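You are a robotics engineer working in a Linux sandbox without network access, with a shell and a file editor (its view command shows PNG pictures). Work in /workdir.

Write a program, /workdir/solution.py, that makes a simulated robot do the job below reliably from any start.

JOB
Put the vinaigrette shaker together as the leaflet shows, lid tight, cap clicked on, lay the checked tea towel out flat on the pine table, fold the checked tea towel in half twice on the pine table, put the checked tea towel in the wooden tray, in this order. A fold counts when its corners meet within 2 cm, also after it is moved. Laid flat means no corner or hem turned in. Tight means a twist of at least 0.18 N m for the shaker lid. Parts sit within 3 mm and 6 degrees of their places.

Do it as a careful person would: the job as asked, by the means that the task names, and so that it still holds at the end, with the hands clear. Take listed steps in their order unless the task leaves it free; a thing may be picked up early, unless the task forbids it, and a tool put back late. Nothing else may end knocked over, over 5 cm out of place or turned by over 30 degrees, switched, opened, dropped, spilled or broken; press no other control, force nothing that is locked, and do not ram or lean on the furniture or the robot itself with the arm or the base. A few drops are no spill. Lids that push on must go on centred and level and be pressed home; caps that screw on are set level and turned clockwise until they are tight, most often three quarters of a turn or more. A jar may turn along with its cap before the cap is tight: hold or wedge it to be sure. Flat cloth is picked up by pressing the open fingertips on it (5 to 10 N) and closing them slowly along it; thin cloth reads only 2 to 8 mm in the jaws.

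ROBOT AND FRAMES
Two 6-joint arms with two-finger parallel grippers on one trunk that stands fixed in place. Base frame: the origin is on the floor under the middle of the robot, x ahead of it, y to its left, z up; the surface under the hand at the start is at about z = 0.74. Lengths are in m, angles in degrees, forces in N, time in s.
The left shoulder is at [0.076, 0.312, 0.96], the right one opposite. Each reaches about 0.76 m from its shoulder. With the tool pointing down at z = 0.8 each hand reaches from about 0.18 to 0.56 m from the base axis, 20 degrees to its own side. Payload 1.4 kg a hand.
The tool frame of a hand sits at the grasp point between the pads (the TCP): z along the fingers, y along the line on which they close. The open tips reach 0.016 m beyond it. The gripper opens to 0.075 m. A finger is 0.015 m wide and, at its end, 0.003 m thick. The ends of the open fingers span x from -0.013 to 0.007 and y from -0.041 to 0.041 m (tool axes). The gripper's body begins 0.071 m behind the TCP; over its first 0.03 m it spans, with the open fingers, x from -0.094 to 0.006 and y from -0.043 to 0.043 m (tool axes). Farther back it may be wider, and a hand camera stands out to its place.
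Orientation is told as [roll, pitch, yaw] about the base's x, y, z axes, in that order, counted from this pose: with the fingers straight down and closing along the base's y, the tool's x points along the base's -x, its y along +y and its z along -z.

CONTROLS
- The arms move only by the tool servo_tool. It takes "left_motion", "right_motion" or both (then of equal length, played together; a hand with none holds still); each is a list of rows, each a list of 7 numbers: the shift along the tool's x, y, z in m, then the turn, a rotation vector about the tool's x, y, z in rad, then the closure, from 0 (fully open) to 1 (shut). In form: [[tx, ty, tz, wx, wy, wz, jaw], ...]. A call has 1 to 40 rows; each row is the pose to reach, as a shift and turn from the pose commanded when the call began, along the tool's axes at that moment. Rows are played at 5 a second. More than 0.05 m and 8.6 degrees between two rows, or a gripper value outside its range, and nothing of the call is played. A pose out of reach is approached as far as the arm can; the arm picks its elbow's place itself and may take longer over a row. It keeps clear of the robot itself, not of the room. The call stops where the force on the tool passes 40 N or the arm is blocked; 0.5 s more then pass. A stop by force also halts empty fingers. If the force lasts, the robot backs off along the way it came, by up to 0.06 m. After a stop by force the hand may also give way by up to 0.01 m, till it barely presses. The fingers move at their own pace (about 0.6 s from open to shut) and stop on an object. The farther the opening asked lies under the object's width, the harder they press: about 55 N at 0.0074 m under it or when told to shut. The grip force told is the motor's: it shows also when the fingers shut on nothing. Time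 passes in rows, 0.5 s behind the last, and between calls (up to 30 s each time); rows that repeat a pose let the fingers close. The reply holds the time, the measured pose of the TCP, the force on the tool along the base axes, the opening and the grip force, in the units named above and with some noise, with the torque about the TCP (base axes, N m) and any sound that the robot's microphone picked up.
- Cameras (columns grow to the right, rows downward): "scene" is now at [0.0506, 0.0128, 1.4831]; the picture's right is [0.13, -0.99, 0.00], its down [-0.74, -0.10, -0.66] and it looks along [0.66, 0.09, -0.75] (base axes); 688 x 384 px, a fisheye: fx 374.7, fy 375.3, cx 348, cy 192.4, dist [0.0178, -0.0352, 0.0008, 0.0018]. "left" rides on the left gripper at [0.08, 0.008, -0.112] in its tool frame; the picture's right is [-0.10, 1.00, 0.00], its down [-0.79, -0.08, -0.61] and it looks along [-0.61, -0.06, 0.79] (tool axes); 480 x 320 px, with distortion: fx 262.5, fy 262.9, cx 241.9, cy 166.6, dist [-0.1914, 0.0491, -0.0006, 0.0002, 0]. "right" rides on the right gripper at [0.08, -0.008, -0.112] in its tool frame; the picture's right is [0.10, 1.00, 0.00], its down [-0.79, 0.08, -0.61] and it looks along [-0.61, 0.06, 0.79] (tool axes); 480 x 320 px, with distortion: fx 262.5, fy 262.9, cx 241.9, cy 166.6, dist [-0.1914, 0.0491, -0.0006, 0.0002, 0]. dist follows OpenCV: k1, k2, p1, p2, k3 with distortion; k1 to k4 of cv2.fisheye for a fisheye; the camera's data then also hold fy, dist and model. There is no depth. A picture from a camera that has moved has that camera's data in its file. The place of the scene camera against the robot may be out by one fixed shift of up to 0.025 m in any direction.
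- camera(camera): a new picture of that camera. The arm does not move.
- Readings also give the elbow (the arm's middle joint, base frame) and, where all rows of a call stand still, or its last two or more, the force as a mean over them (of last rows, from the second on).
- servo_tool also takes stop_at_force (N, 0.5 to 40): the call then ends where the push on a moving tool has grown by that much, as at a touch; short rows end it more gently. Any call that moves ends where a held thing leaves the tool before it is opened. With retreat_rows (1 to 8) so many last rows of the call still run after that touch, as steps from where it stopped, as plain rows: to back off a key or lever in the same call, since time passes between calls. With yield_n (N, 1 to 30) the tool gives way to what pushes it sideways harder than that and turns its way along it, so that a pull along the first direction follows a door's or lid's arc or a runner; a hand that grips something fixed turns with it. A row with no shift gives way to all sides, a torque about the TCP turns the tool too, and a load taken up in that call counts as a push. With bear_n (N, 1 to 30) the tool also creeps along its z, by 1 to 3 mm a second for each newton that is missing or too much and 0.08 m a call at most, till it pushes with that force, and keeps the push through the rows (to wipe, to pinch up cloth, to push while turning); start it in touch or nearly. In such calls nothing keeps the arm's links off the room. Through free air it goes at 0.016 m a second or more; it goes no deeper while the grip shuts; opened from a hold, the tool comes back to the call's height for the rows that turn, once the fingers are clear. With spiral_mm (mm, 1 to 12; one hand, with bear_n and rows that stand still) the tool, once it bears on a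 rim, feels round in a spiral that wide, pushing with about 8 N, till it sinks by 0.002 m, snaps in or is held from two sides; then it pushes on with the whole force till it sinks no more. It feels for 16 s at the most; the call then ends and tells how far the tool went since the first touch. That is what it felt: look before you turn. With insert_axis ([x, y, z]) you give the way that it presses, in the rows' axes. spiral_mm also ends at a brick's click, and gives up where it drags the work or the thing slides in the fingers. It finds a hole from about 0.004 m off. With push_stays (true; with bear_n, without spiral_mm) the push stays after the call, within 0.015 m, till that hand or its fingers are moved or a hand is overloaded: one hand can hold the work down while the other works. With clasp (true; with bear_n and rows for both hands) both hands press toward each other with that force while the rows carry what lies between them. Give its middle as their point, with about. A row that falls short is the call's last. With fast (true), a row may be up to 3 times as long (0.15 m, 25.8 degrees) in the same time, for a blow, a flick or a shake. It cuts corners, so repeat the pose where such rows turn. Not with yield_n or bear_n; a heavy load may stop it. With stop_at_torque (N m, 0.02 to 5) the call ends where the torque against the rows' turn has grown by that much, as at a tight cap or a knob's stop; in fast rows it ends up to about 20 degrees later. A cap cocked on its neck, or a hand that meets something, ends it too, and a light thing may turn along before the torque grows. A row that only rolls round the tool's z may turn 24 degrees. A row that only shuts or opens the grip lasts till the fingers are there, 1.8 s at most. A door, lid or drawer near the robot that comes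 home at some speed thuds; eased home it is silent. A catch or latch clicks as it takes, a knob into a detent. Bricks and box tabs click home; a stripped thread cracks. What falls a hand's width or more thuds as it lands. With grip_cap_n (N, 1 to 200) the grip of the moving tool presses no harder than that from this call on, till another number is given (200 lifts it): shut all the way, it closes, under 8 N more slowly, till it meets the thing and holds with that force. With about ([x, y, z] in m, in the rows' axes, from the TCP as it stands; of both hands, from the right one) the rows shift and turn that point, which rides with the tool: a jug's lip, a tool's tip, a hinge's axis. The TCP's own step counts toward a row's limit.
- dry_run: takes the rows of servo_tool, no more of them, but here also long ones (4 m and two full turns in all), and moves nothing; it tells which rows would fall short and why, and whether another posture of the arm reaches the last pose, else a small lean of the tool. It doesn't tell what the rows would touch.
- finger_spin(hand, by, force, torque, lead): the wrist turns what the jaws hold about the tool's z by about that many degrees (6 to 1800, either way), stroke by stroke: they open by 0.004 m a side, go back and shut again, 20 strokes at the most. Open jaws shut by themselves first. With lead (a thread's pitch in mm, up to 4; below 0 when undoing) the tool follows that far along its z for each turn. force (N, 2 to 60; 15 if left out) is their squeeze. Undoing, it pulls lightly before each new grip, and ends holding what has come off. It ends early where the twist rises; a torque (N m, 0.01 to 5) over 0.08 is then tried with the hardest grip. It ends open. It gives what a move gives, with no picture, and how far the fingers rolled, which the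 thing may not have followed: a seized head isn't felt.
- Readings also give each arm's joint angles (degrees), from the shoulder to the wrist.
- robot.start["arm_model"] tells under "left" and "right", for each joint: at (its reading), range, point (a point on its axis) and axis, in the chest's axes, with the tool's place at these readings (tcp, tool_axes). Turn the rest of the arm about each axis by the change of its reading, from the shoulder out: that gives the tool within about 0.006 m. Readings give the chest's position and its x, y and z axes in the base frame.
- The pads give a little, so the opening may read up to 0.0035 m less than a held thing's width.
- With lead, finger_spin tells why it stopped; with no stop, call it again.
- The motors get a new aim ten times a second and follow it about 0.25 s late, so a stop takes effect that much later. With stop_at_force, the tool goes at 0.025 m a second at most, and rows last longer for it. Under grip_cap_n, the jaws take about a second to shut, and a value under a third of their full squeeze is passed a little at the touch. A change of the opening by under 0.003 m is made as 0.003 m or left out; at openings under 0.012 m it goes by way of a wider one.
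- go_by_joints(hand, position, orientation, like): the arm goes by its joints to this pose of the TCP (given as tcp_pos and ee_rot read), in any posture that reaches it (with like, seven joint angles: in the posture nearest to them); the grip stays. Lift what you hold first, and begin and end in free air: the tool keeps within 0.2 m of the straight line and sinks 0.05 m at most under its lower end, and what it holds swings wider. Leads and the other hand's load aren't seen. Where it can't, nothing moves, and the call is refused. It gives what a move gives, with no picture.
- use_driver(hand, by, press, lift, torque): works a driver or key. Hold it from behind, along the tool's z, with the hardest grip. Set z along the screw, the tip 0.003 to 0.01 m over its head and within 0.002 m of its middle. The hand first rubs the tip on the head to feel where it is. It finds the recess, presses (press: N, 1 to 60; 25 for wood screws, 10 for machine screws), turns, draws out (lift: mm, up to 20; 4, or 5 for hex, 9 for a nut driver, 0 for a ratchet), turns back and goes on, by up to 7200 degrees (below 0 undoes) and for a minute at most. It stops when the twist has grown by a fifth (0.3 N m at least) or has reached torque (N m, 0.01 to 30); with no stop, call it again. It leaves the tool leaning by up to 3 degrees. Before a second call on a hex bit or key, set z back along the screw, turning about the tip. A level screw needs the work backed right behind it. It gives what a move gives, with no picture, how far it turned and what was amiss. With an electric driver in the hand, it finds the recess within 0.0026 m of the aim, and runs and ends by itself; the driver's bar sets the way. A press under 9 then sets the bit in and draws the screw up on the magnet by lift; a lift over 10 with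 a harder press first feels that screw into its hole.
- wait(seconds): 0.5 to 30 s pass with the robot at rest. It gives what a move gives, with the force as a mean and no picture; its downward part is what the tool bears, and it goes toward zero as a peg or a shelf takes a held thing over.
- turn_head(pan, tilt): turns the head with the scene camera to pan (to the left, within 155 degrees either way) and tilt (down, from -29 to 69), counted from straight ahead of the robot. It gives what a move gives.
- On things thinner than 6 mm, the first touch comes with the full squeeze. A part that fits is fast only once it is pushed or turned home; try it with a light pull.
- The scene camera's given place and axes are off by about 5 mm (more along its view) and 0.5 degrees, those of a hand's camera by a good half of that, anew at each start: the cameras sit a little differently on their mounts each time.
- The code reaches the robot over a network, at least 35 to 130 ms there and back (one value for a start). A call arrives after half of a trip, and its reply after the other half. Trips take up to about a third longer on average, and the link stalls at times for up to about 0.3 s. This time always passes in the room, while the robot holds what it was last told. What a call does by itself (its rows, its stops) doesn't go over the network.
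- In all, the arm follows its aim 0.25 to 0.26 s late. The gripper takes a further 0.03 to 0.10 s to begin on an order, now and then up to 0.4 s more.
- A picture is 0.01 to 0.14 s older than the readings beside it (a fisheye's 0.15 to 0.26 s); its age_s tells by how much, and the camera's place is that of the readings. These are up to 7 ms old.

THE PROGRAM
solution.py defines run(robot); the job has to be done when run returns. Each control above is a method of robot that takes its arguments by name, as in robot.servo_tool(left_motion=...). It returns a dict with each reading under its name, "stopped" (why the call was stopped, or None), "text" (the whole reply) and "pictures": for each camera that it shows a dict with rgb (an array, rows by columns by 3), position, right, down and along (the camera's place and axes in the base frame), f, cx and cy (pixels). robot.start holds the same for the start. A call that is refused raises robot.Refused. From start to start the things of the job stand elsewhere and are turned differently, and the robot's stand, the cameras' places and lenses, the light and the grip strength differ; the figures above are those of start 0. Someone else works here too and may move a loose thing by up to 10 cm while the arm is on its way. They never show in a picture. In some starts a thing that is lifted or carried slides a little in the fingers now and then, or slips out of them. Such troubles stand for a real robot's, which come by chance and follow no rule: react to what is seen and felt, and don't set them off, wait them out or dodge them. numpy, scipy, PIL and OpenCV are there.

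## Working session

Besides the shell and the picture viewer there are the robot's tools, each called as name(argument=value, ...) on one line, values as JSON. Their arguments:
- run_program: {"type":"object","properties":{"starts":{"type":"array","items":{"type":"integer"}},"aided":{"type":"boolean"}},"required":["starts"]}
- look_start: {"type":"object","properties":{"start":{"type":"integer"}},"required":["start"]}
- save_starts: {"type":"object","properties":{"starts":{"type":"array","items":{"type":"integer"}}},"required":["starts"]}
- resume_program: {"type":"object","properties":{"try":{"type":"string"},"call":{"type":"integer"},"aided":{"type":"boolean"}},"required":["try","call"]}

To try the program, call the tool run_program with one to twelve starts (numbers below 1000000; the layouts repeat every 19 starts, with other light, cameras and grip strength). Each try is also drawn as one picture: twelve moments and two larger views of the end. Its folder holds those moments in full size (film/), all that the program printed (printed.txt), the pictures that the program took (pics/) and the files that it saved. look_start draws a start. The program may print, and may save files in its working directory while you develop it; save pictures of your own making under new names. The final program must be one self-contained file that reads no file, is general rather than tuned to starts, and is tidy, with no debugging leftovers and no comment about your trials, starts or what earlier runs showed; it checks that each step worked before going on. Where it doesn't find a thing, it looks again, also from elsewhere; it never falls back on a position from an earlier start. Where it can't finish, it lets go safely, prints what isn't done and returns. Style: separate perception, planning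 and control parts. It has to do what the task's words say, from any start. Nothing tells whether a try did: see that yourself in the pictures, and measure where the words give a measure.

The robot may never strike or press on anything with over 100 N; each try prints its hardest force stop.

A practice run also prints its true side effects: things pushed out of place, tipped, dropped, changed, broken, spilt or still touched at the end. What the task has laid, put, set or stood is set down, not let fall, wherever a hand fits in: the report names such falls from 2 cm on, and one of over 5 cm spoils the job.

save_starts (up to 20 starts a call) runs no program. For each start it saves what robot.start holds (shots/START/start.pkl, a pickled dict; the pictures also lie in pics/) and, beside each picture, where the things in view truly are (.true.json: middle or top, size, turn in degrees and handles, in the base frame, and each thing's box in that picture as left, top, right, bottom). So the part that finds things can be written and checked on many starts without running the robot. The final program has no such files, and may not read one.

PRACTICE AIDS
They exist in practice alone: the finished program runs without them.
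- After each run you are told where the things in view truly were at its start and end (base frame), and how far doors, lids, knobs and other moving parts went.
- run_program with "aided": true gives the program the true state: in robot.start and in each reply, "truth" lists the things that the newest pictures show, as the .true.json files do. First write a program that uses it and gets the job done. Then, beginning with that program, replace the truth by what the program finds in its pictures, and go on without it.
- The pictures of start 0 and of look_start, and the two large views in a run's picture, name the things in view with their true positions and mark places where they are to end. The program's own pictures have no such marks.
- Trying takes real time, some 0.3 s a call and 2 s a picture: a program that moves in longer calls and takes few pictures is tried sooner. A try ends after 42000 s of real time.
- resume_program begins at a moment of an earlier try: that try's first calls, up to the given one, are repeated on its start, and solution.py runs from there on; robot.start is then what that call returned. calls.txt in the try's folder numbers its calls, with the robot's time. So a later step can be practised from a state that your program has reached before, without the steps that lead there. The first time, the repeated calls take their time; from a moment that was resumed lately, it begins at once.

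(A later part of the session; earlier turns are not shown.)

```bash
cd /workdir/dev; cat src/60_towel.py; cat xp.py
```

```text
PINCH_GAP = 0.05


def fingertips(arm):
    return arm.pose.to_base(TIPS)


class ClothHandler:
    """Pinches, moves and lets go of cloth."""

    def __init__(self, rig, layout, parts):
        self.rig, self.layout = rig, layout
        self.room = Room(layout, parts, heap=False)
        self.holding, self.sag = set(), {arm: 0.0 for arm in rig.arms}

    def survey(self):
        return Cloth(self.rig.look(), self.layout)

    def glance(self, arm, point):
        return Cloth(self.rig.look(arm), self.layout, patch(point))

    def plan(self, arm, point, yaws, gap=PINCH_GAP):
        pose = plan_pinch(self.rig.arms, arm, point, yaws, self.room, gap)
        if pose is None:
            raise Trouble(f"the {arm.name} hand cannot get at the towel")
        return pose

    def hover(self, arm, pose):
        """Brings the open hand over a pose, to where its camera has a good view of the place."""
        self.rig.travel(arm, overhead(arm, pose, pose.p[2] + 0.065), hold=3, gap=WIDEST, grip_cap_n=200)

    def press_on(self, arm, pose, gap, force, within=0.0025):
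        """Sets the open fingertips down at a pose. Returns that pose at the height where they came to rest."""
        rig, push = self.rig, 0.0
        rig.straight({arm: pose.raised(0.02)}, pace=0.015, gap=gap)
        rig.settle({arm: pose.raised(0.02)}, within=within, tries=4)
        rig.straight({arm: pose.raised(0.004)}, pace=0.006, free=False)
        for _ in range(6):
            if arm.force[2] > force:
                break
            push += np.clip(force + 1.5 - arm.force[2], 0, 4)
            rig.follow({arm: [pose.raised(0.004)]}, least=2, push={arm: -UP * push})
        trace("pressed", (arm.pose.p - pose.p) * 1000, arm.force[2], push)  #DBG
        self.sag[arm] = arm.pose.p[2] - pose.p[2]
        return pose.raised(self.sag[arm])

    def level(self, arm, pose, gap):
        """Tips the pressing hand till both fingers bear. Returns the pose, tipped likewise."""
        axis, gain, levers = unit(np.cross(pose.R[:, 1], UP)), 4.5, [0]
        for _ in range(4):
            levers.append((arm.torque - np.cross(pose.R @ TIPS, arm.force)) @ axis / max(arm.force[2], 3))
            if abs(levers[-1]) < 0.25 * gap:
                break
            gain /= 2 if levers[-1] * levers[-2] < 0 else 1
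            turn = rotation(axis * np.clip(gain * levers[-1] * arm.force[2], -1.2, 1.2))
            self.rig.nudge({arm: arm.target.turned(turn, arm.target.to_base(TIPS))})
        trace("level", arm.name, mm(levers[1:]), round(math.degrees(arm.pose.R[2, 1]), 2))  #DBG
        return pose.turned(rotation(axis * math.degrees(arm.pose.R[2, 1] - pose.R[2, 1])), pose.to_base(TIPS))

    def work_jaws(self, shifts, gap, rows=8):
        """Opens or shuts the fingers on cloth while the hands shift by {arm: vector}.

        Cloth that gives in the jaws ends a call as if it had been dropped, so the call is taken up again.
        """
        goals, push = {arm: [arm.target.shifted(shift)] for arm, shift in shifts.items()}, {arm: arm.load for arm in shifts}
        for _ in range(4):
            with contextlib.suppress(Dropped):
                return self.rig.follow(goals, gap=gap, push=push, least=rows, hold=3, free=False)
            for arm in shifts:
                arm.gap, rows = arm.opening, 4

    def close_on(self, arm, pose, shift):
        """Shuts the pressing fingers along the cloth and lifts them clear."""
        self.work_jaws({arm: shift}, 0)
        self.rig.straight({arm: pose.shifted(at_height(fingertips(arm) - pose.to_base(TIPS), 0.006))}, pace=0.01)
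        trace("pinched", arm.name, arm.opening, round(yaw_of(arm.pose)), round(angle_between(arm.pose.R[:, 2], -UP)), towel_held(arm))  #DBG
        self.holding.add(arm)
        self.check_grips()

    def plough(self, arm, pose, way, gap):
        """Pins the cloth with one fingertip and pushes its hem up against that, along `way`, with the other."""
        pose = pose.turned(rotation(np.cross(way, UP) * 1.5), pose.to_base(TIPS)).raised(0.001)
        self.close_on(arm, self.level(arm, self.press_on(arm, pose, gap, 8, 0.0015), gap), way * gap / 2)

    def take_corner(self, arm, corner, normal, bites):
        """Takes a square corner by the first of the bites that the hand can make. Returns that bite."""
        for bite in bites:
            way = bite.way(corner, normal)
            yaws = [(0, bearing(way) + 90), (0, bearing(way) - 90)]
            pose = plan_pinch(self.rig.arms, arm, bite.pin(corner, normal) - way * bite.gap / 2, yaws, self.room, bite.gap)
            if pose:
                break
        else:
            raise Trouble(f"the {arm.name} hand cannot get at the towel's corner")
        self.hover(arm, pose)
        seen, sides = self.glance(arm, corner.tip).corner_at(corner, 0.025)
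        trace("corner", arm.name, sides, mm(seen.tip - corner.tip), near_truth(seen.tip), bite.slant)  #DBG
        if not sides:
            raise Trouble("a corner of the towel is not where it was")
        self.plough(arm, pose.shifted(seen.tip - corner.tip), way, bite.gap)
        return bite

    def check_grips(self):
        for arm in list(self.holding):
            if arm.opening < 0.0004:
                self.holding.remove(arm)
                raise Dropped(f"the {arm.name} hand has no hold on the towel")

    def carry(self, ways, pace=0.02, **options):
        """Takes the fingertips together along {arm: [Station]}."""
        routes = plan_carry(self.rig.arms, ways)
        trace("carry", round(min(arm_gap(self.rig.arms, dict(zip(routes, ps))) for ps in zip(*routes.values())), 3), [(max(round(angle_between(p.R[:, 2], -UP)) for p in r), round(angle_between(r[-1].R[:, 2], -UP)), round(yaw_of(r[-1])), round(1000 * norm(r[-1].to_base(TIPS) - ways[a][-1].point))) for a, r in routes.items()])  #DBG
        self.rig.follow(routes, pace=pace, **options)
        self.check_grips()

    def release(self, *arms, gap=0.045):
        self.holding -= set(arms)
        self.work_jaws({arm: np.zeros(3) for arm in arms}, gap, rows=5)
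        spy("opened", *arms)  #DBG
        self.rig.straight({arm: overhead(arm, arm.target, arm.target.p[2] + 0.05) for arm in arms}, pace=0.012, hold=0)

    def withdraw(self, *arms):
        arms = arms or self.rig.arms
        self.rig.straight({arm: overhead(arm, arm.target.shifted(vec(0, 0.05 * arm.side, 0))) for arm in arms}, hold=0)
        park(self.rig, *arms)

    def low(self, point):
        """The place just over whatever lies about a point."""
        heights = ndimage.maximum_filter(self.layout.heights * ~self.layout.leaflet, 19)
        return at_height(point, TABLE + 0.012 + self.layout.at(point[None], heights)[0])


class Folder(ClothHandler):
    """Folds the towel that lies flat."""

    def land(self, ends, way, bites, stances, beyond, aside, floor):
        """Lays the hem that is held onto the corners {arm: Corner} of the layer below, coming along `way`.

        The hands keep their stances, {arm: (yaw, lean)}. They stop `beyond` and `aside` of where their bites
        would put them, with the fingertips `floor` over the table. Returns the corners as they were seen.
        """
        arms, normal = self.rig.arms, bearing(-way)
        span = norm(np.subtract(*(arm.target.to_base(TIPS)[:2] for arm in arms)))

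        def descend(heights, **options):
            pins = np.array([bites[arm].pin(ends[arm], normal) for arm in arms])
            pins = pins.mean(0) + np.outer((0.5, -0.5), unit(pins[0] - pins[1]) * span) + way * beyond + aside
            self.carry({arm: [Station(pin - way * (draping(height) - draping(floor)) + UP * (height + self.sag[arm]),
                                      *stances[arm]) for height in heights] for arm, pin in zip(arms, pins)}, **options)

        descend((0.11, 0.085), hold=3)
        for arm in arms:
            seen, sides = self.glance(arm, ends[arm].tip).corner_at(ends[arm], 0.03)
            trace("under", arm.name, sides, mm(seen.tip - ends[arm].tip), near_truth(seen.tip, 0.04))  #DBG
            ends[arm] = seen
        descend((0.06, 0.04, floor + 0.008), pace=0.01)
        self.rig.settle({arm: arm.target for arm in arms}, within=0.002, tries=2)
        self.rig.straight({arm: arm.target.shifted(way * 0.003 - UP * 0.008) for arm in arms}, pace=0.005)
        spy("landed", *arms)  #DBG
        self.release(*arms)
        self.withdraw()

    def fold_first(self, sheet, near=0.24, right=(SKEW, SIDEWAYS), left=(SQUARE,), beyond=0.0, floor=0.018, share=0.009):
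        """Lifts the towel by its left hem, lays half of it out to the right and the other half back over that."""
        rig, width, length = self.rig, *sheet.size
        bites = {rig.right: self.take_corner(rig.right, sheet.corner(-1, 1), sheet.yaw - 90, right)}
        starts = {rig.right: station_of(rig.right)}
        self.carry({rig.right: [replace(starts[rig.right], lean=starts[rig.right].lean + vec(20, 0, 0))]}, hold=0)
        bites[rig.left] = self.take_corner(rig.left, sheet.corner(1, 1), sheet.yaw - 90, left)
        starts[rig.left] = station_of(rig.left)
        span = norm((starts[rig.left].point - starts[rig.right].point)[:2]) - 0.002
        stances = {arm: (start.yaw - sheet.yaw, start.lean * 0.6) for arm, start in starts.items()}
        hem = min(0.1, self.layout.board.corners()[:, 1].min() - 0.035)
        rows = {rig.right: near + bites[rig.right].side, rig.left: near + bites[rig.right].side + span}
        drop = 0.97 * length - np.mean([bite.depth for bite in bites.values()])

        def in_row(stations, **options):
            self.carry({arm: [Station(vec(rows[arm], y, TABLE + height + np.mean([b.depth for b in bites.values()]) - bites[arm].depth), *stances[arm]) for y, height in stations]
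                        for arm in rig.arms}, **options)

        y = starts[rig.left].point[1]
        self.carry({arm: [replace(start, point=start.point + vec(0, -0.01, 0.06))] for arm, start in starts.items()}, hold=0)
        way = [(hem - ahead, height) for ahead, height in laying(drop) if height > drop - length / 2]
        in_row([(y - 0.07, 0.2), (y - 0.11, 0.36), (hem + 0.02, drop + 0.03), (hem + 0.05, drop + 0.03)], hold=6)
        spy("hang")  #DBG
        in_row(way[1:], hold=2)
        spy("lower")  #DBG
        ends = {arm: Corner(vec(near + (width - 0.012) * (arm.side > 0), hem, TABLE), heading(-90 - 45 * arm.side))
                for arm in rig.arms}
        cloth = self.survey()
        ends = {arm: cloth.corner_at(end, 0.06)[0] for arm, end in ends.items()}
        trace("ends", [near_truth(end.tip) for end in ends.values()])  #DBG
        in_row([(hem - 0.19, 0.185), (hem - 0.15, 0.155)], hold=0)
        self.land(ends, heading(90), bites, stances, beyond, heading(0) * share, floor)

    def fold_second(self, sheet, beyond=0.012, floor=0.014, back=15, far=0.48):
        """Turns the near half over onto the far one, which is first drawn into easy reach."""
        rig, way = self.rig, heading(sheet.yaw)
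        bites = {arm: self.take_corner(arm, sheet.corner(-1, arm.side), sheet.yaw, [SQUARE]) for arm in rig.arms}
        starts = {arm: station_of(arm) for arm in rig.arms}
        ends = {arm: sheet.corner(1, arm.side) for arm in rig.arms}
        slide = max(np.mean([end.tip[0] for end in ends.values()]) - far, 0)
        travel, half = sheet.size[0] - 2 * SQUARE.depth - 0.015, sheet.size[0] / 2 - SQUARE.depth - 0.01
        rise = [(0.006, 0.04), (0.02, 0.085), (half - slide, half), (half - slide + 0.03, half - 0.005)]
        self.carry({arm: [replace(start, point=start.point + way * ahead + UP * (height - 0.006)) for ahead, height in rise]
                    for arm, start in starts.items()}, hold=2)
        spy("top")  #DBG
        cloth = self.survey()
        ends = {arm: cloth.corner_at(replace(end, tip=end.tip - way * slide), 0.05)[0] for arm, end in ends.items()}
        trace("ends", [near_truth(end.tip) for end in ends.values()])  #DBG
        stances = {arm: (start.yaw, start.lean - way * back) for arm, start in starts.items()}
        self.land(ends, way, bites, stances, beyond, np.zeros(3), floor)
def resume(robot):
    rig,(layout,parts,extra)=restore(robot,BLOB); job=Folder(rig,layout,parts.values()); job.parts=parts; job.extra=extra; return job
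def cp(job,name,extra=None): checkpoint(name,job.rig,(job.layout,job.parts,extra))
def away(job,name):
    c=job.survey(); trace(name,*gaps(),level=0); cp(job,name); return c
def sheet(job,yaw=0):
    S=Sheet(job.survey(),yaw); trace('sheet',mm(S.size),round(S.yaw,1),mm(S.at(0,0))); return S
def roll_of(pose): return math.degrees(pose.R[2,1])
def rolled(pose,angle): return pose.turned(rotation(unit(np.cross(pose.R[:,1],UP))*angle),pose.to_base(TIPS))
def lever(arm):
    pose=arm.pose; return (arm.torque-np.cross(pose.R@TIPS,arm.force))@unit(np.cross(pose.R[:,1],UP))/max(arm.force[2],3)
def plan_pair(arms,spots,line,room,gap):
    options={}
    for arm,spot in spots.items():
        poses=[(pitch,tips_at(spot,tool_axes(line+side,pitch))) for side in (0,180) for pitch in range(-40,41,8)]
        options[arm]=[(cost,pose) for pitch,pose in poses if (cost:=awkwardness(arm,pose,room,gap)+(pitch/24)**2)<math.inf]
    for picks in sorted(itertools.product(*options.values()),key=lambda picks:sum(c for c,_ in picks)):
        poses=dict(zip(options,(p for _,p in picks)))
        if arm_gap(arms,poses)>0.033: return poses
    raise Trouble('no room for both hands')
def press(job,poses,force):
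    rig=job.rig; low={a:p.raised(0.004) for a,p in poses.items()}; pushes={a:0.0 for a in poses}
    rig.straight(low,pace=0.006,free=False)
    for _ in range(7):
        light=[a for a in poses if a.force[2]<force-2]
        if not light: break
        for a in light: pushes[a]+=min(force-a.force[2],4 if a.force[2]<3 else 7)
        rig.follow({a:[low[a]] for a in light},least=2,push={a:-UP*pushes[a] for a in light})
    for a,p in poses.items(): job.sag[a]=a.pose.p[2]-p.p[2]
    trace('pressed',[(mm(a.pose.p-p.p),round(a.force[2],1)) for a,p in poses.items()])
def level(job,arms,gap):
    bounds={a:[-math.inf,math.inf] for a in arms}; last={a:0 for a in arms}; log={a:[] for a in arms}
    for _ in range(9):
        goals={}
        for a in arms:
            lv,roll=lever(a),roll_of(a.pose); log[a].append((round(roll,2),mm(lv)))
            if abs(lv)<0.22*gap: continue
            way=np.sign(lv); bounds[a][int(lv<0)]=roll
            step=np.clip((bounds[a][int(lv>0)]-roll)*way/2,0.2,0.8*min(abs(lv)/(gap/2),1)**2+0.1)+0.3*(way!=last[a]); last[a]=way
            goals[a]=rolled(a.target,way*step)
        if not goals: break
        job.rig.nudge(goals)
    for a in arms: trace('level',a.name,str(log[a]).replace('np.float64',''),round(a.force[2],1))
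def pleat_miss(job,S,arm,axis,gap):
    """where the middle between the fingers is on the cloth"""
    view=job.rig.look(arm); pose=rolled(arm.pose,-roll_of(arm.pose)); tip=at_height(pose.to_base(TIPS),TABLE+0.002)
< truncated lines 261-273 >
...     seen=S.seen_again(spots[a],job.glance(a,spots[a])); trace('again',a.name,seen is not None and mm(seen-spots[a]))
        if seen is not None: poses[a]=poses[a].shifted(seen-spots[a])
    todo=dict(poses)
    for attempt in range(3):
        up={a:p.raised(0.02) for a,p in todo.items()}
        rig.straight(up,pace=0.015,gap=gap,free=attempt==0); rig.settle(up,within=0.0012,tries=4)
        press(job,todo,force); level(job,list(todo),gap)
        miss={a:pleat_miss(job,S,a,axis,gap) for a in todo}
        todo={a:rolled(todo[a],0).shifted(at_height(fingertips(a)-todo[a].to_base(TIPS),0)*0-way*m) for a,m in miss.items() if m is not None and abs(m)>0.002}
        if not todo: break
    job.work_jaws({a:np.zeros(3) for a in spots},0)
    miss={a:pleat_miss(job,S,a,axis,gap) for a in spots}
    rig.straight({a:a.pose.raised(0.006) for a in poses},pace=0.01)
    job.holding|=set(spots); spy('ridge'); trace([a.opening for a in spots]); job.check_grips()
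def lay(job,drop,centre,way,turn=0,drag=0.04,floor=0.008,back=10,taut=0.004,relax=0.5):
    """centre: of the free hem"""
    rig=job.rig; L,R=rig.arms; starts={a:station_of(a) for a in rig.arms}; d=at_height(starts[L].point-starts[R].point,0); half=rotation(UP*turn)@unit(d)*(norm(d)+taut)/2
    job.carry({a:[replace(s,point=at_height(s.point,TABLE+h)+unit(d)*a.side*taut/2) for h in (0.06,drop+0.03)] for a,s in starts.items()},hold=2); spy('lifted')
    st=lambda a,ahead,h,b=0: Station(vec(centre,TABLE)+half*a.side+way*ahead+UP*(h+job.sag[a]),starts[a].yaw+turn,rotation(UP*turn)@starts[a].lean-way*b)
    job.carry({a:[st(a,-drag-0.03,drop+0.03)] for a in rig.arms},hold=6); spy('hang'); trace([np.round(a.force,1) for a in rig.arms])
    heights=np.arange(drop-0.01,0.03,-0.03)
    job.carry({a:[st(a,drop-draping(h,0.012)-drag*h/drop,h,back*(1-h/drop)) for h in heights]+[st(a,drop,floor,back)] for a in rig.arms},pace=0.015); spy('landed',L,R); trace(*gaps())
    job.release(L,R); job.withdraw()
def foldL(job,S,inset=0.028,gap=0.056,far=0.5,**o):
    L,R=job.rig.arms; w,l=S.size; ridge(job,S,{L:S.at(0,l/2-inset),R:S.at(0,-l/2+inset)},0,gap)
    drop=0.95*w/2-gap/2; cp(job,'held1',(drop,S.yaw,list(job.sag.values())))
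    lay(job,drop,vec(far,S.at(0,0)[1]),heading(180),-S.yaw,**o)
def swivel(job,S,centre,yaw,reach=0.13):
    rig=job.rig; poses={}
    for a in rig.arms:
        poses[a]=job.plan(a,S.at(0,reach*a.side),[(0,S.yaw)],WIDEST); job.hover(a,poses[a])
    rig.straight({a:p.raised(0.02) for a,p in poses.items()},pace=0.02); press(job,poses,6); c=S.at(0,0)
    rig.follow({a:[a.target.turned(rotation(UP*(yaw-S.yaw)*k),c).shifted((vec(centre,TABLE)-c)*k) for k in np.linspace(0,1,7)[1:]] for a in poses},pace=0.012,push={a:a.load for a in poses},free=False)
    trace([np.round(a.force,1) for a in poses]); rig.straight({a:overhead(a,a.target,0.82) for a in poses},pace=0.015,hold=0); job.withdraw()
def foldX(job,S,inset=0.02,gap=0.056,far=0.52,**o):
    L,R=job.rig.arms; w,l=S.size; ridge(job,S,{L:S.at(w/2-inset,0),R:S.at(-w/2+inset,0)},1,gap)
    drop=0.97*l/2-gap/2; cp(job,'held2',(drop,S.yaw,list(job.sag.values())))
    lay(job,drop,vec(far,-0.05),heading(180),90-S.yaw,**o)
def lay(job,drop,centre,way,turn=0,drag=0.04,floor=0.008,back=10,taut=0.004,pull=4,slope=0.012):
    rig=job.rig; L,R=rig.arms; starts={a:station_of(a) for a in rig.arms}; d=at_height(starts[L].point-starts[R].point,0); half=rotation(UP*turn)@unit(d)*(norm(d)+taut)/2
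    def state(n): trace(n,'span',mm(norm(fingertips(L)-fingertips(R))-norm(d)),[np.round(a.force,1) for a in rig.arms])
    job.carry({a:[replace(s,point=at_height(s.point,TABLE+0.03)+unit(d)*a.side*taut/2)] for a,s in starts.items()},hold=0,pace=0.008,push={a:unit(d)*a.side*pull for a in rig.arms})
    job.carry({a:[replace(s,point=at_height(s.point,TABLE+drop+0.03)+unit(d)*a.side*taut/2)] for a,s in starts.items()},hold=2,push={a:a.load for a in rig.arms}); spy('lifted'); state('')
    st=lambda a,ahead,h,b=0: Station(vec(centre,TABLE)+half*a.side+way*ahead+UP*(h+job.sag[a]),starts[a].yaw+turn,rotation(UP*turn)@starts[a].lean-way*b)
    push={a:unit(half)*a.side*pull for a in rig.arms}
    job.carry({a:[st(a,-drag-0.03,drop+0.03)] for a in rig.arms},hold=6,push=push); spy('hang'); state('')
    heights=np.arange(drop-0.01,0.03,-0.03)
    job.carry({a:[st(a,drop-draping(h,slope)-drag*h/drop,h,back*(1-h/drop)) for h in heights]+[st(a,drop,floor,back)] for a in rig.arms},pace=0.015,push=push); spy('landed',L,R); trace(*gaps()); state('')
    rig.relax(L,R); job.release(L,R); job.withdraw()
def relay(job,centre,turn0=0,**o):
    drop,yaw,sag=job.extra; job.sag=dict(zip(job.rig.arms,sag)); job.holding=set(job.rig.arms); lay(job,drop,vec(centre),heading(180),turn0-yaw,**o)
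def ridge2(job,S,spots,axis,gap=0.056,force=9):
    rig=job.rig; way=heading(S.yaw+90*axis); poses=plan_pair(rig.arms,spots,bearing(way)+90,job.room,gap)
    rig.follow({a:[overhead(a,p),p.raised(0.065)] for a,p in poses.items()},gap=WIDEST,grip_cap_n=200)
    for a in poses:
        seen=S.seen_again(spots[a],job.glance(a,spots[a]))
        if seen is not None: poses[a]=poses[a].shifted(seen-spots[a])
    up={a:p.raised(0.02) for a,p in poses.items()}
    rig.straight(up,pace=0.015,gap=gap); rig.settle(up,within=0.002,tries=3)
    press(job,poses,force); level(job,list(poses),gap)
    job.work_jaws({a:np.zeros(3) for a in spots},0)
    miss={a:pleat_miss(job,S,a,axis,gap) for a in spots}
    rig.straight({a:a.pose.raised(0.006) for a in poses},pace=0.01)
    job.holding|=set(spots); trace([a.opening for a in spots]); job.check_grips()
def hangtest(job,d,inset=0.035,**o):
    L,R=job.rig.arms; S=sheet(job); w,l=S.size
    ridge2(job,S,{L:S.at(d,l/2-inset),R:S.at(d,-l/2+inset)},0,**o)
    cp(job,'held1',(0.14,S.yaw,list(job.sag.values())))
    st={a:station_of(a) for a in job.rig.arms}
    job.carry({a:[replace(s,point=at_height(s.point,TABLE+0.22))] for a,s in st.items()},hold=5); spy('lifted',L,R)
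    trace([mm(norm(C()-fingertips(a))) for a in (L,R)])
def lay2(job,short,centre,way,turn=0,extra=0.035,bias=0.006,floor=0.008,back=10,taut=0.004,pull=4,slope=0.004,slack=0.004):
    rig=job.rig; L,R=rig.arms; starts={a:station_of(a) for a in rig.arms}; d=at_height(starts[L].point-starts[R].point,0); half=rotation(UP*turn)@unit(d)*(norm(d)+taut)/2
    job.carry({a:[replace(s,point=at_height(s.point,TABLE+0.03)+unit(d)*a.side*taut/2)] for a,s in starts.items()},hold=0,pace=0.008,push={a:unit(d)*a.side*pull for a in rig.arms})
    top=short+extra+0.02
    job.carry({a:[replace(s,point=at_height(s.point,TABLE+top)+unit(d)*a.side*taut/2)] for a,s in starts.items()},hold=0,push={a:a.load for a in rig.arms})
    st=lambda a,ahead,h,b=0: Station(vec(centre,TABLE)+half*a.side+way*ahead+UP*(h+job.sag[a]*(1-h/top)),starts[a].yaw+turn,rotation(UP*turn)@starts[a].lean-way*b)
    push={a:unit(half)*a.side*pull for a in rig.arms}
    job.carry({a:[st(a,0,top)] for a in rig.arms},hold=8,push=push); spy('hang',L,R); trace([mm(fingertips(a)-(0,0,TABLE)) for a in rig.arms])
    job.carry({a:[st(a,bias,short-0.004)] for a in rig.arms},pace=0.008,push=push); spy('down',L,R)
    heights=np.arange(short-0.025,0.03,-0.025)
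    job.carry({a:[st(a,short-slack-draping(h,slope),h,back*(1-h/short)) for h in heights]+[st(a,short-slack,floor,back)] for a in rig.arms},pace=0.012,push=push); spy('landed',L,R); trace(*gaps())
    rig.relax(L,R); job.release(L,R); job.withdraw()
def relay2(job,short,centre,turn0=0,**o):
    drop,yaw,sag=job.extra; job.sag=dict(zip(job.rig.arms,sag)); job.holding=set(job.rig.arms); lay2(job,short,vec(centre),heading(180),turn0-yaw,**o)
def foldM(job,d=0.012,inset=0.012,short=0.13,far=0.48,gap=0.056,force=9,**o):
    L,R=job.rig.arms; S=sheet(job); w,l=S.size
    ridge2(job,S,{L:S.at(d,l/2-inset),R:S.at(d,-l/2+inset)},0,gap,force)
    cp(job,'held1',(0.14,S.yaw,list(job.sag.values())))
    lay2(job,short,vec(far,S.at(0,0)[1]),heading(180),-S.yaw,**o); away(job,'fold1')
def foldY(job,d=0.0,inset=0.012,far=0.52,gap=0.056,force=9,less=0.02,**o):
    L,R=job.rig.arms; S=sheet(job,40); w,l=S.size
    ridge2(job,S,{L:S.at(w/2-inset,d),R:S.at(-w/2+inset,d)},1,gap,force)
    cp(job,'held2',(0.14,S.yaw,list(job.sag.values())))
    lay2(job,l/2-less,vec(far,-0.05),heading(180),90-S.yaw,**o); away(job,'fold2')
def swivel(job,S,centre,yaw,reach=0.14,bear=6):
    rig=job.rig; poses={a:job.plan(a,S.at(0,reach*a.side),[(0,S.yaw)],0.05) for a in rig.arms}
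    rig.follow({a:[overhead(a,p),p.raised(0.02)] for a,p in poses.items()},gap=0.05,hold=0); press(job,poses,5); c=S.at(0,0)
    rig.follow({a:[a.target.turned(rotation(UP*(yaw-S.yaw)*k),c).shifted((vec(centre,TABLE)-c)*k) for k in np.linspace(0,1,7)[1:]] for a in poses},pace=0.012,push={a:a.load for a in poses},free=False,bear_n=bear)
    trace([np.round(a.force,1) for a in poses],[mm(fingertips(a)) for a in poses]); rig.straight({a:overhead(a,a.target,0.82) for a in poses},pace=0.015,hold=0); job.withdraw()
def swivel(job,S,centre,yaw,reach=0.13,force=7):
    rig=job.rig; poses={a:job.plan(a,S.at(0,reach*a.side),[(0,S.yaw)],0.05) for a in rig.arms}
    rig.follow({a:[overhead(a,p),p.raised(0.02)] for a,p in poses.items()},gap=0.05,hold=0); press(job,poses,force); c=S.at(0,0)
    st={a:station_of(a) for a in rig.arms}
    for k in (1/3,2/3,1):
        turn=rotation(UP*(yaw-S.yaw)*k)
        job.carry({a:[Station(c+turn@(s.point-c)+(vec(centre,TABLE)-c)*k,s.yaw+(yaw-S.yaw)*k,s.lean)] for a,s in st.items()},pace=0.012,push={a:a.load-UP*np.clip(force-a.force[2],-2,4) for a in poses},free=False)
        trace([np.round(a.force,1) for a in poses],[mm(fingertips(a)-a.target.to_base(TIPS)) for a in poses])
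    job.carry({a:[replace(station_of(a),point=at_height(station_of(a).point,0.81))] for a in poses},pace=0.015,hold=0); job.withdraw()
def plan_pair(arms,spots,line,room,gap):
    options={}
    for arm,spot in spots.items():
        yaw=bearing(sum(spots.values())/2-spot); yaw=line+wrap(yaw-line,180)*0+(0 if abs(wrap(yaw-line))<90 else 180)
        poses=[(pitch,tips_at(spot,tool_axes(yaw,pitch))) for pitch in range(-24,45,4)]
        options[arm]=[(cost,pose) for pitch,pose in poses if (cost:=awkwardness(arm,pose,room,gap)+(pitch/24)**2)<math.inf]
    for picks in sorted(itertools.product(*options.values()),key=lambda picks:sum(c for c,_ in picks)):
        poses=dict(zip(options,(p for _,p in picks)))
        if arm_gap(arms,poses)>0.033: return poses
    raise Trouble('no room for both hands')
def lay2(job,short,centre,way,turn=0,floor=0.008,back=10,taut=0.004,pull=4,slant=0.5,end=0.004,pace=0.012):
    rig=job.rig; L,R=rig.arms; starts={a:station_of(a) for a in rig.arms}; d=at_height(starts[L].point-starts[R].point,0); half=rotation(UP*turn)@unit(d)*(norm(d)+taut)/2
    job.carry({a:[replace(s,point=at_height(s.point,TABLE+0.03)+unit(d)*a.side*taut/2)] for a,s in starts.items()},hold=0,pace=0.008,push={a:unit(d)*a.side*pull for a in rig.arms})
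    top=short+0.03
    job.carry({a:[replace(s,point=at_height(s.point,TABLE+top)+unit(d)*a.side*taut/2)] for a,s in starts.items()},hold=0,push={a:a.load for a in rig.arms})
    st=lambda a,ahead,h,b=0: Station(vec(centre,TABLE)+half*a.side+way*ahead+UP*(h+job.sag[a]),starts[a].yaw+turn,rotation(UP*turn)@starts[a].lean-way*b)
    push={a:unit(half)*a.side*pull for a in rig.arms}
    job.carry({a:[st(a,-0.03*slant,top)] for a in rig.arms},hold=8,push=push); spy('hang',L,R); trace([mm(fingertips(a)-(0,0,TABLE)-UP*job.sag[a]) for a in rig.arms])
    way_=[(0.014*slant,short-0.014)]+[(short+end-draping(h,0.006)-0.012*h/short,h) for h in np.arange(short-0.04,0.025,-0.025)]+[(short+end,floor)]
    job.carry({a:[st(a,x,h,back*(1-h/short)) for x,h in way_] for a in rig.arms},pace=pace,push=push); spy('landed',L,R); trace(*gaps())
    rig.relax(L,R); job.release(L,R); job.withdraw()
def swivel(job,S,centre,yaw,reach=0.13,force=7):
    rig=job.rig; poses={a:job.plan(a,S.at(0,reach*a.side),[(0,S.yaw)],0.05) for a in rig.arms}
    rig.follow({a:[overhead(a,p),p.raised(0.02)] for a,p in poses.items()},gap=0.05,hold=0); press(job,poses,force); c=S.at(0,0)
    st={a:replace(station_of(a),point=at_height(fingertips(a),station_of(a).point[2])) for a in rig.arms}
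    for k in (0.1,0.4,0.7,1):
        turn=rotation(UP*(yaw-S.yaw)*k); goals={a:Station(c+turn@(s.point-c)+(vec(centre,TABLE)-c)*k,s.yaw+(yaw-S.yaw)*k,s.lean) for a,s in st.items()}
        job.carry({a:[g] for a,g in goals.items()},pace=0.012,push={a:UP*(a.load[2]-np.clip(force-a.force[2],-2,4))+3.5*unit(at_height(goals[a].point-fingertips(a),0)) for a in poses},free=False)
        trace([np.round(a.force,1) for a in poses],[mm(fingertips(a)-a.target.to_base(TIPS)) for a in poses])
    job.carry({a:[replace(station_of(a),point=at_height(station_of(a).point,0.81))] for a in poses},pace=0.015,hold=0); job.withdraw()
def foldM(job,d=0.008,inset=0.012,far=0.48,gap=0.056,force=9,**o):
    L,R=job.rig.arms; S=sheet(job); w,l=S.size
    ridge2(job,S,{L:S.at(d,l/2-inset),R:S.at(d,-l/2+inset)},0,gap,force)
    cp(job,'held1',(0.14,S.yaw,list(job.sag.values())))
    lay2(job,0.485*w-0.028,vec(far,S.at(0,0)[1]),heading(180),-S.yaw,**o); away(job,'fold1')
def foldY(job,d=0.0,insets=(0.022,0.014),far=0.51,gap=0.056,force=9,**o):
    L,R=job.rig.arms; S=sheet(job,40); w,l=S.size
    ridge2(job,S,{L:S.at(w/2-insets[0],d),R:S.at(-w/2+insets[1],d)},1,gap,force)
    cp(job,'held2',(0.14,S.yaw,list(job.sag.values())))
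    lay2(job,0.49*l-0.028,vec(far,-0.05),heading(180),90-S.yaw,**o); away(job,'fold2')
def swivel(job,S,centre,yaw,reach=0.13,force=8,pull=2.5,ahead=1.5):
    rig=job.rig; poses={a:job.plan(a,S.at(0,reach*a.side),[(0,S.yaw)],0.05) for a in rig.arms}
    rig.follow({a:[overhead(a,p),p.raised(0.02)] for a,p in poses.items()},gap=0.05,hold=0); press(job,poses,force); c=S.at(0,0)
    st={a:station_of(a) for a in rig.arms}; line=lambda: fingertips(rig.left)-fingertips(rig.right); d0=line()
    for k in (0.33,0.67,1):
        turn=rotation(UP*(yaw-S.yaw)*k); goals={a:Station(c+turn@(s.point-c)+(vec(centre,TABLE)-c)*k,s.yaw+(yaw-S.yaw)*k,s.lean) for a,s in st.items()}
        job.carry({a:[g] for a,g in goals.items()},pace=0.012,push={a:UP*(a.load[2]-np.clip(force-a.force[2],-2,4))+ahead*unit(at_height(goals[a].point-fingertips(a),0))+pull*unit(at_height(goals[a].point-vec(centre,0),0)) for a in poses},free=False)
        trace([np.round(a.force,1) for a in poses],mm(norm(line())-norm(d0)),round(bearing(line())-bearing(d0),1))
    job.carry({a:[replace(station_of(a),point=at_height(station_of(a).point,0.81))] for a in poses},pace=0.015,hold=0,push={a:at_height(a.load,0) for a in poses}); job.withdraw()
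def foldM(job,d=0.006,inset=0.012,centre=(0.40,-0.05),yaw=20,gap=0.056,force=9,**o):
    L,R=job.rig.arms; S=sheet(job); w,l=S.size
    ridge2(job,S,{L:S.at(d,l/2-inset),R:S.at(d,-l/2+inset)},0,gap,force)
    cp(job,'held1',(0.14,S.yaw,list(job.sag.values())))
    lay2(job,0.485*w-0.028,vec(centre)+0.08*heading(yaw)[:2],heading(180+yaw),yaw-S.yaw,**o); away(job,'fold1')
```

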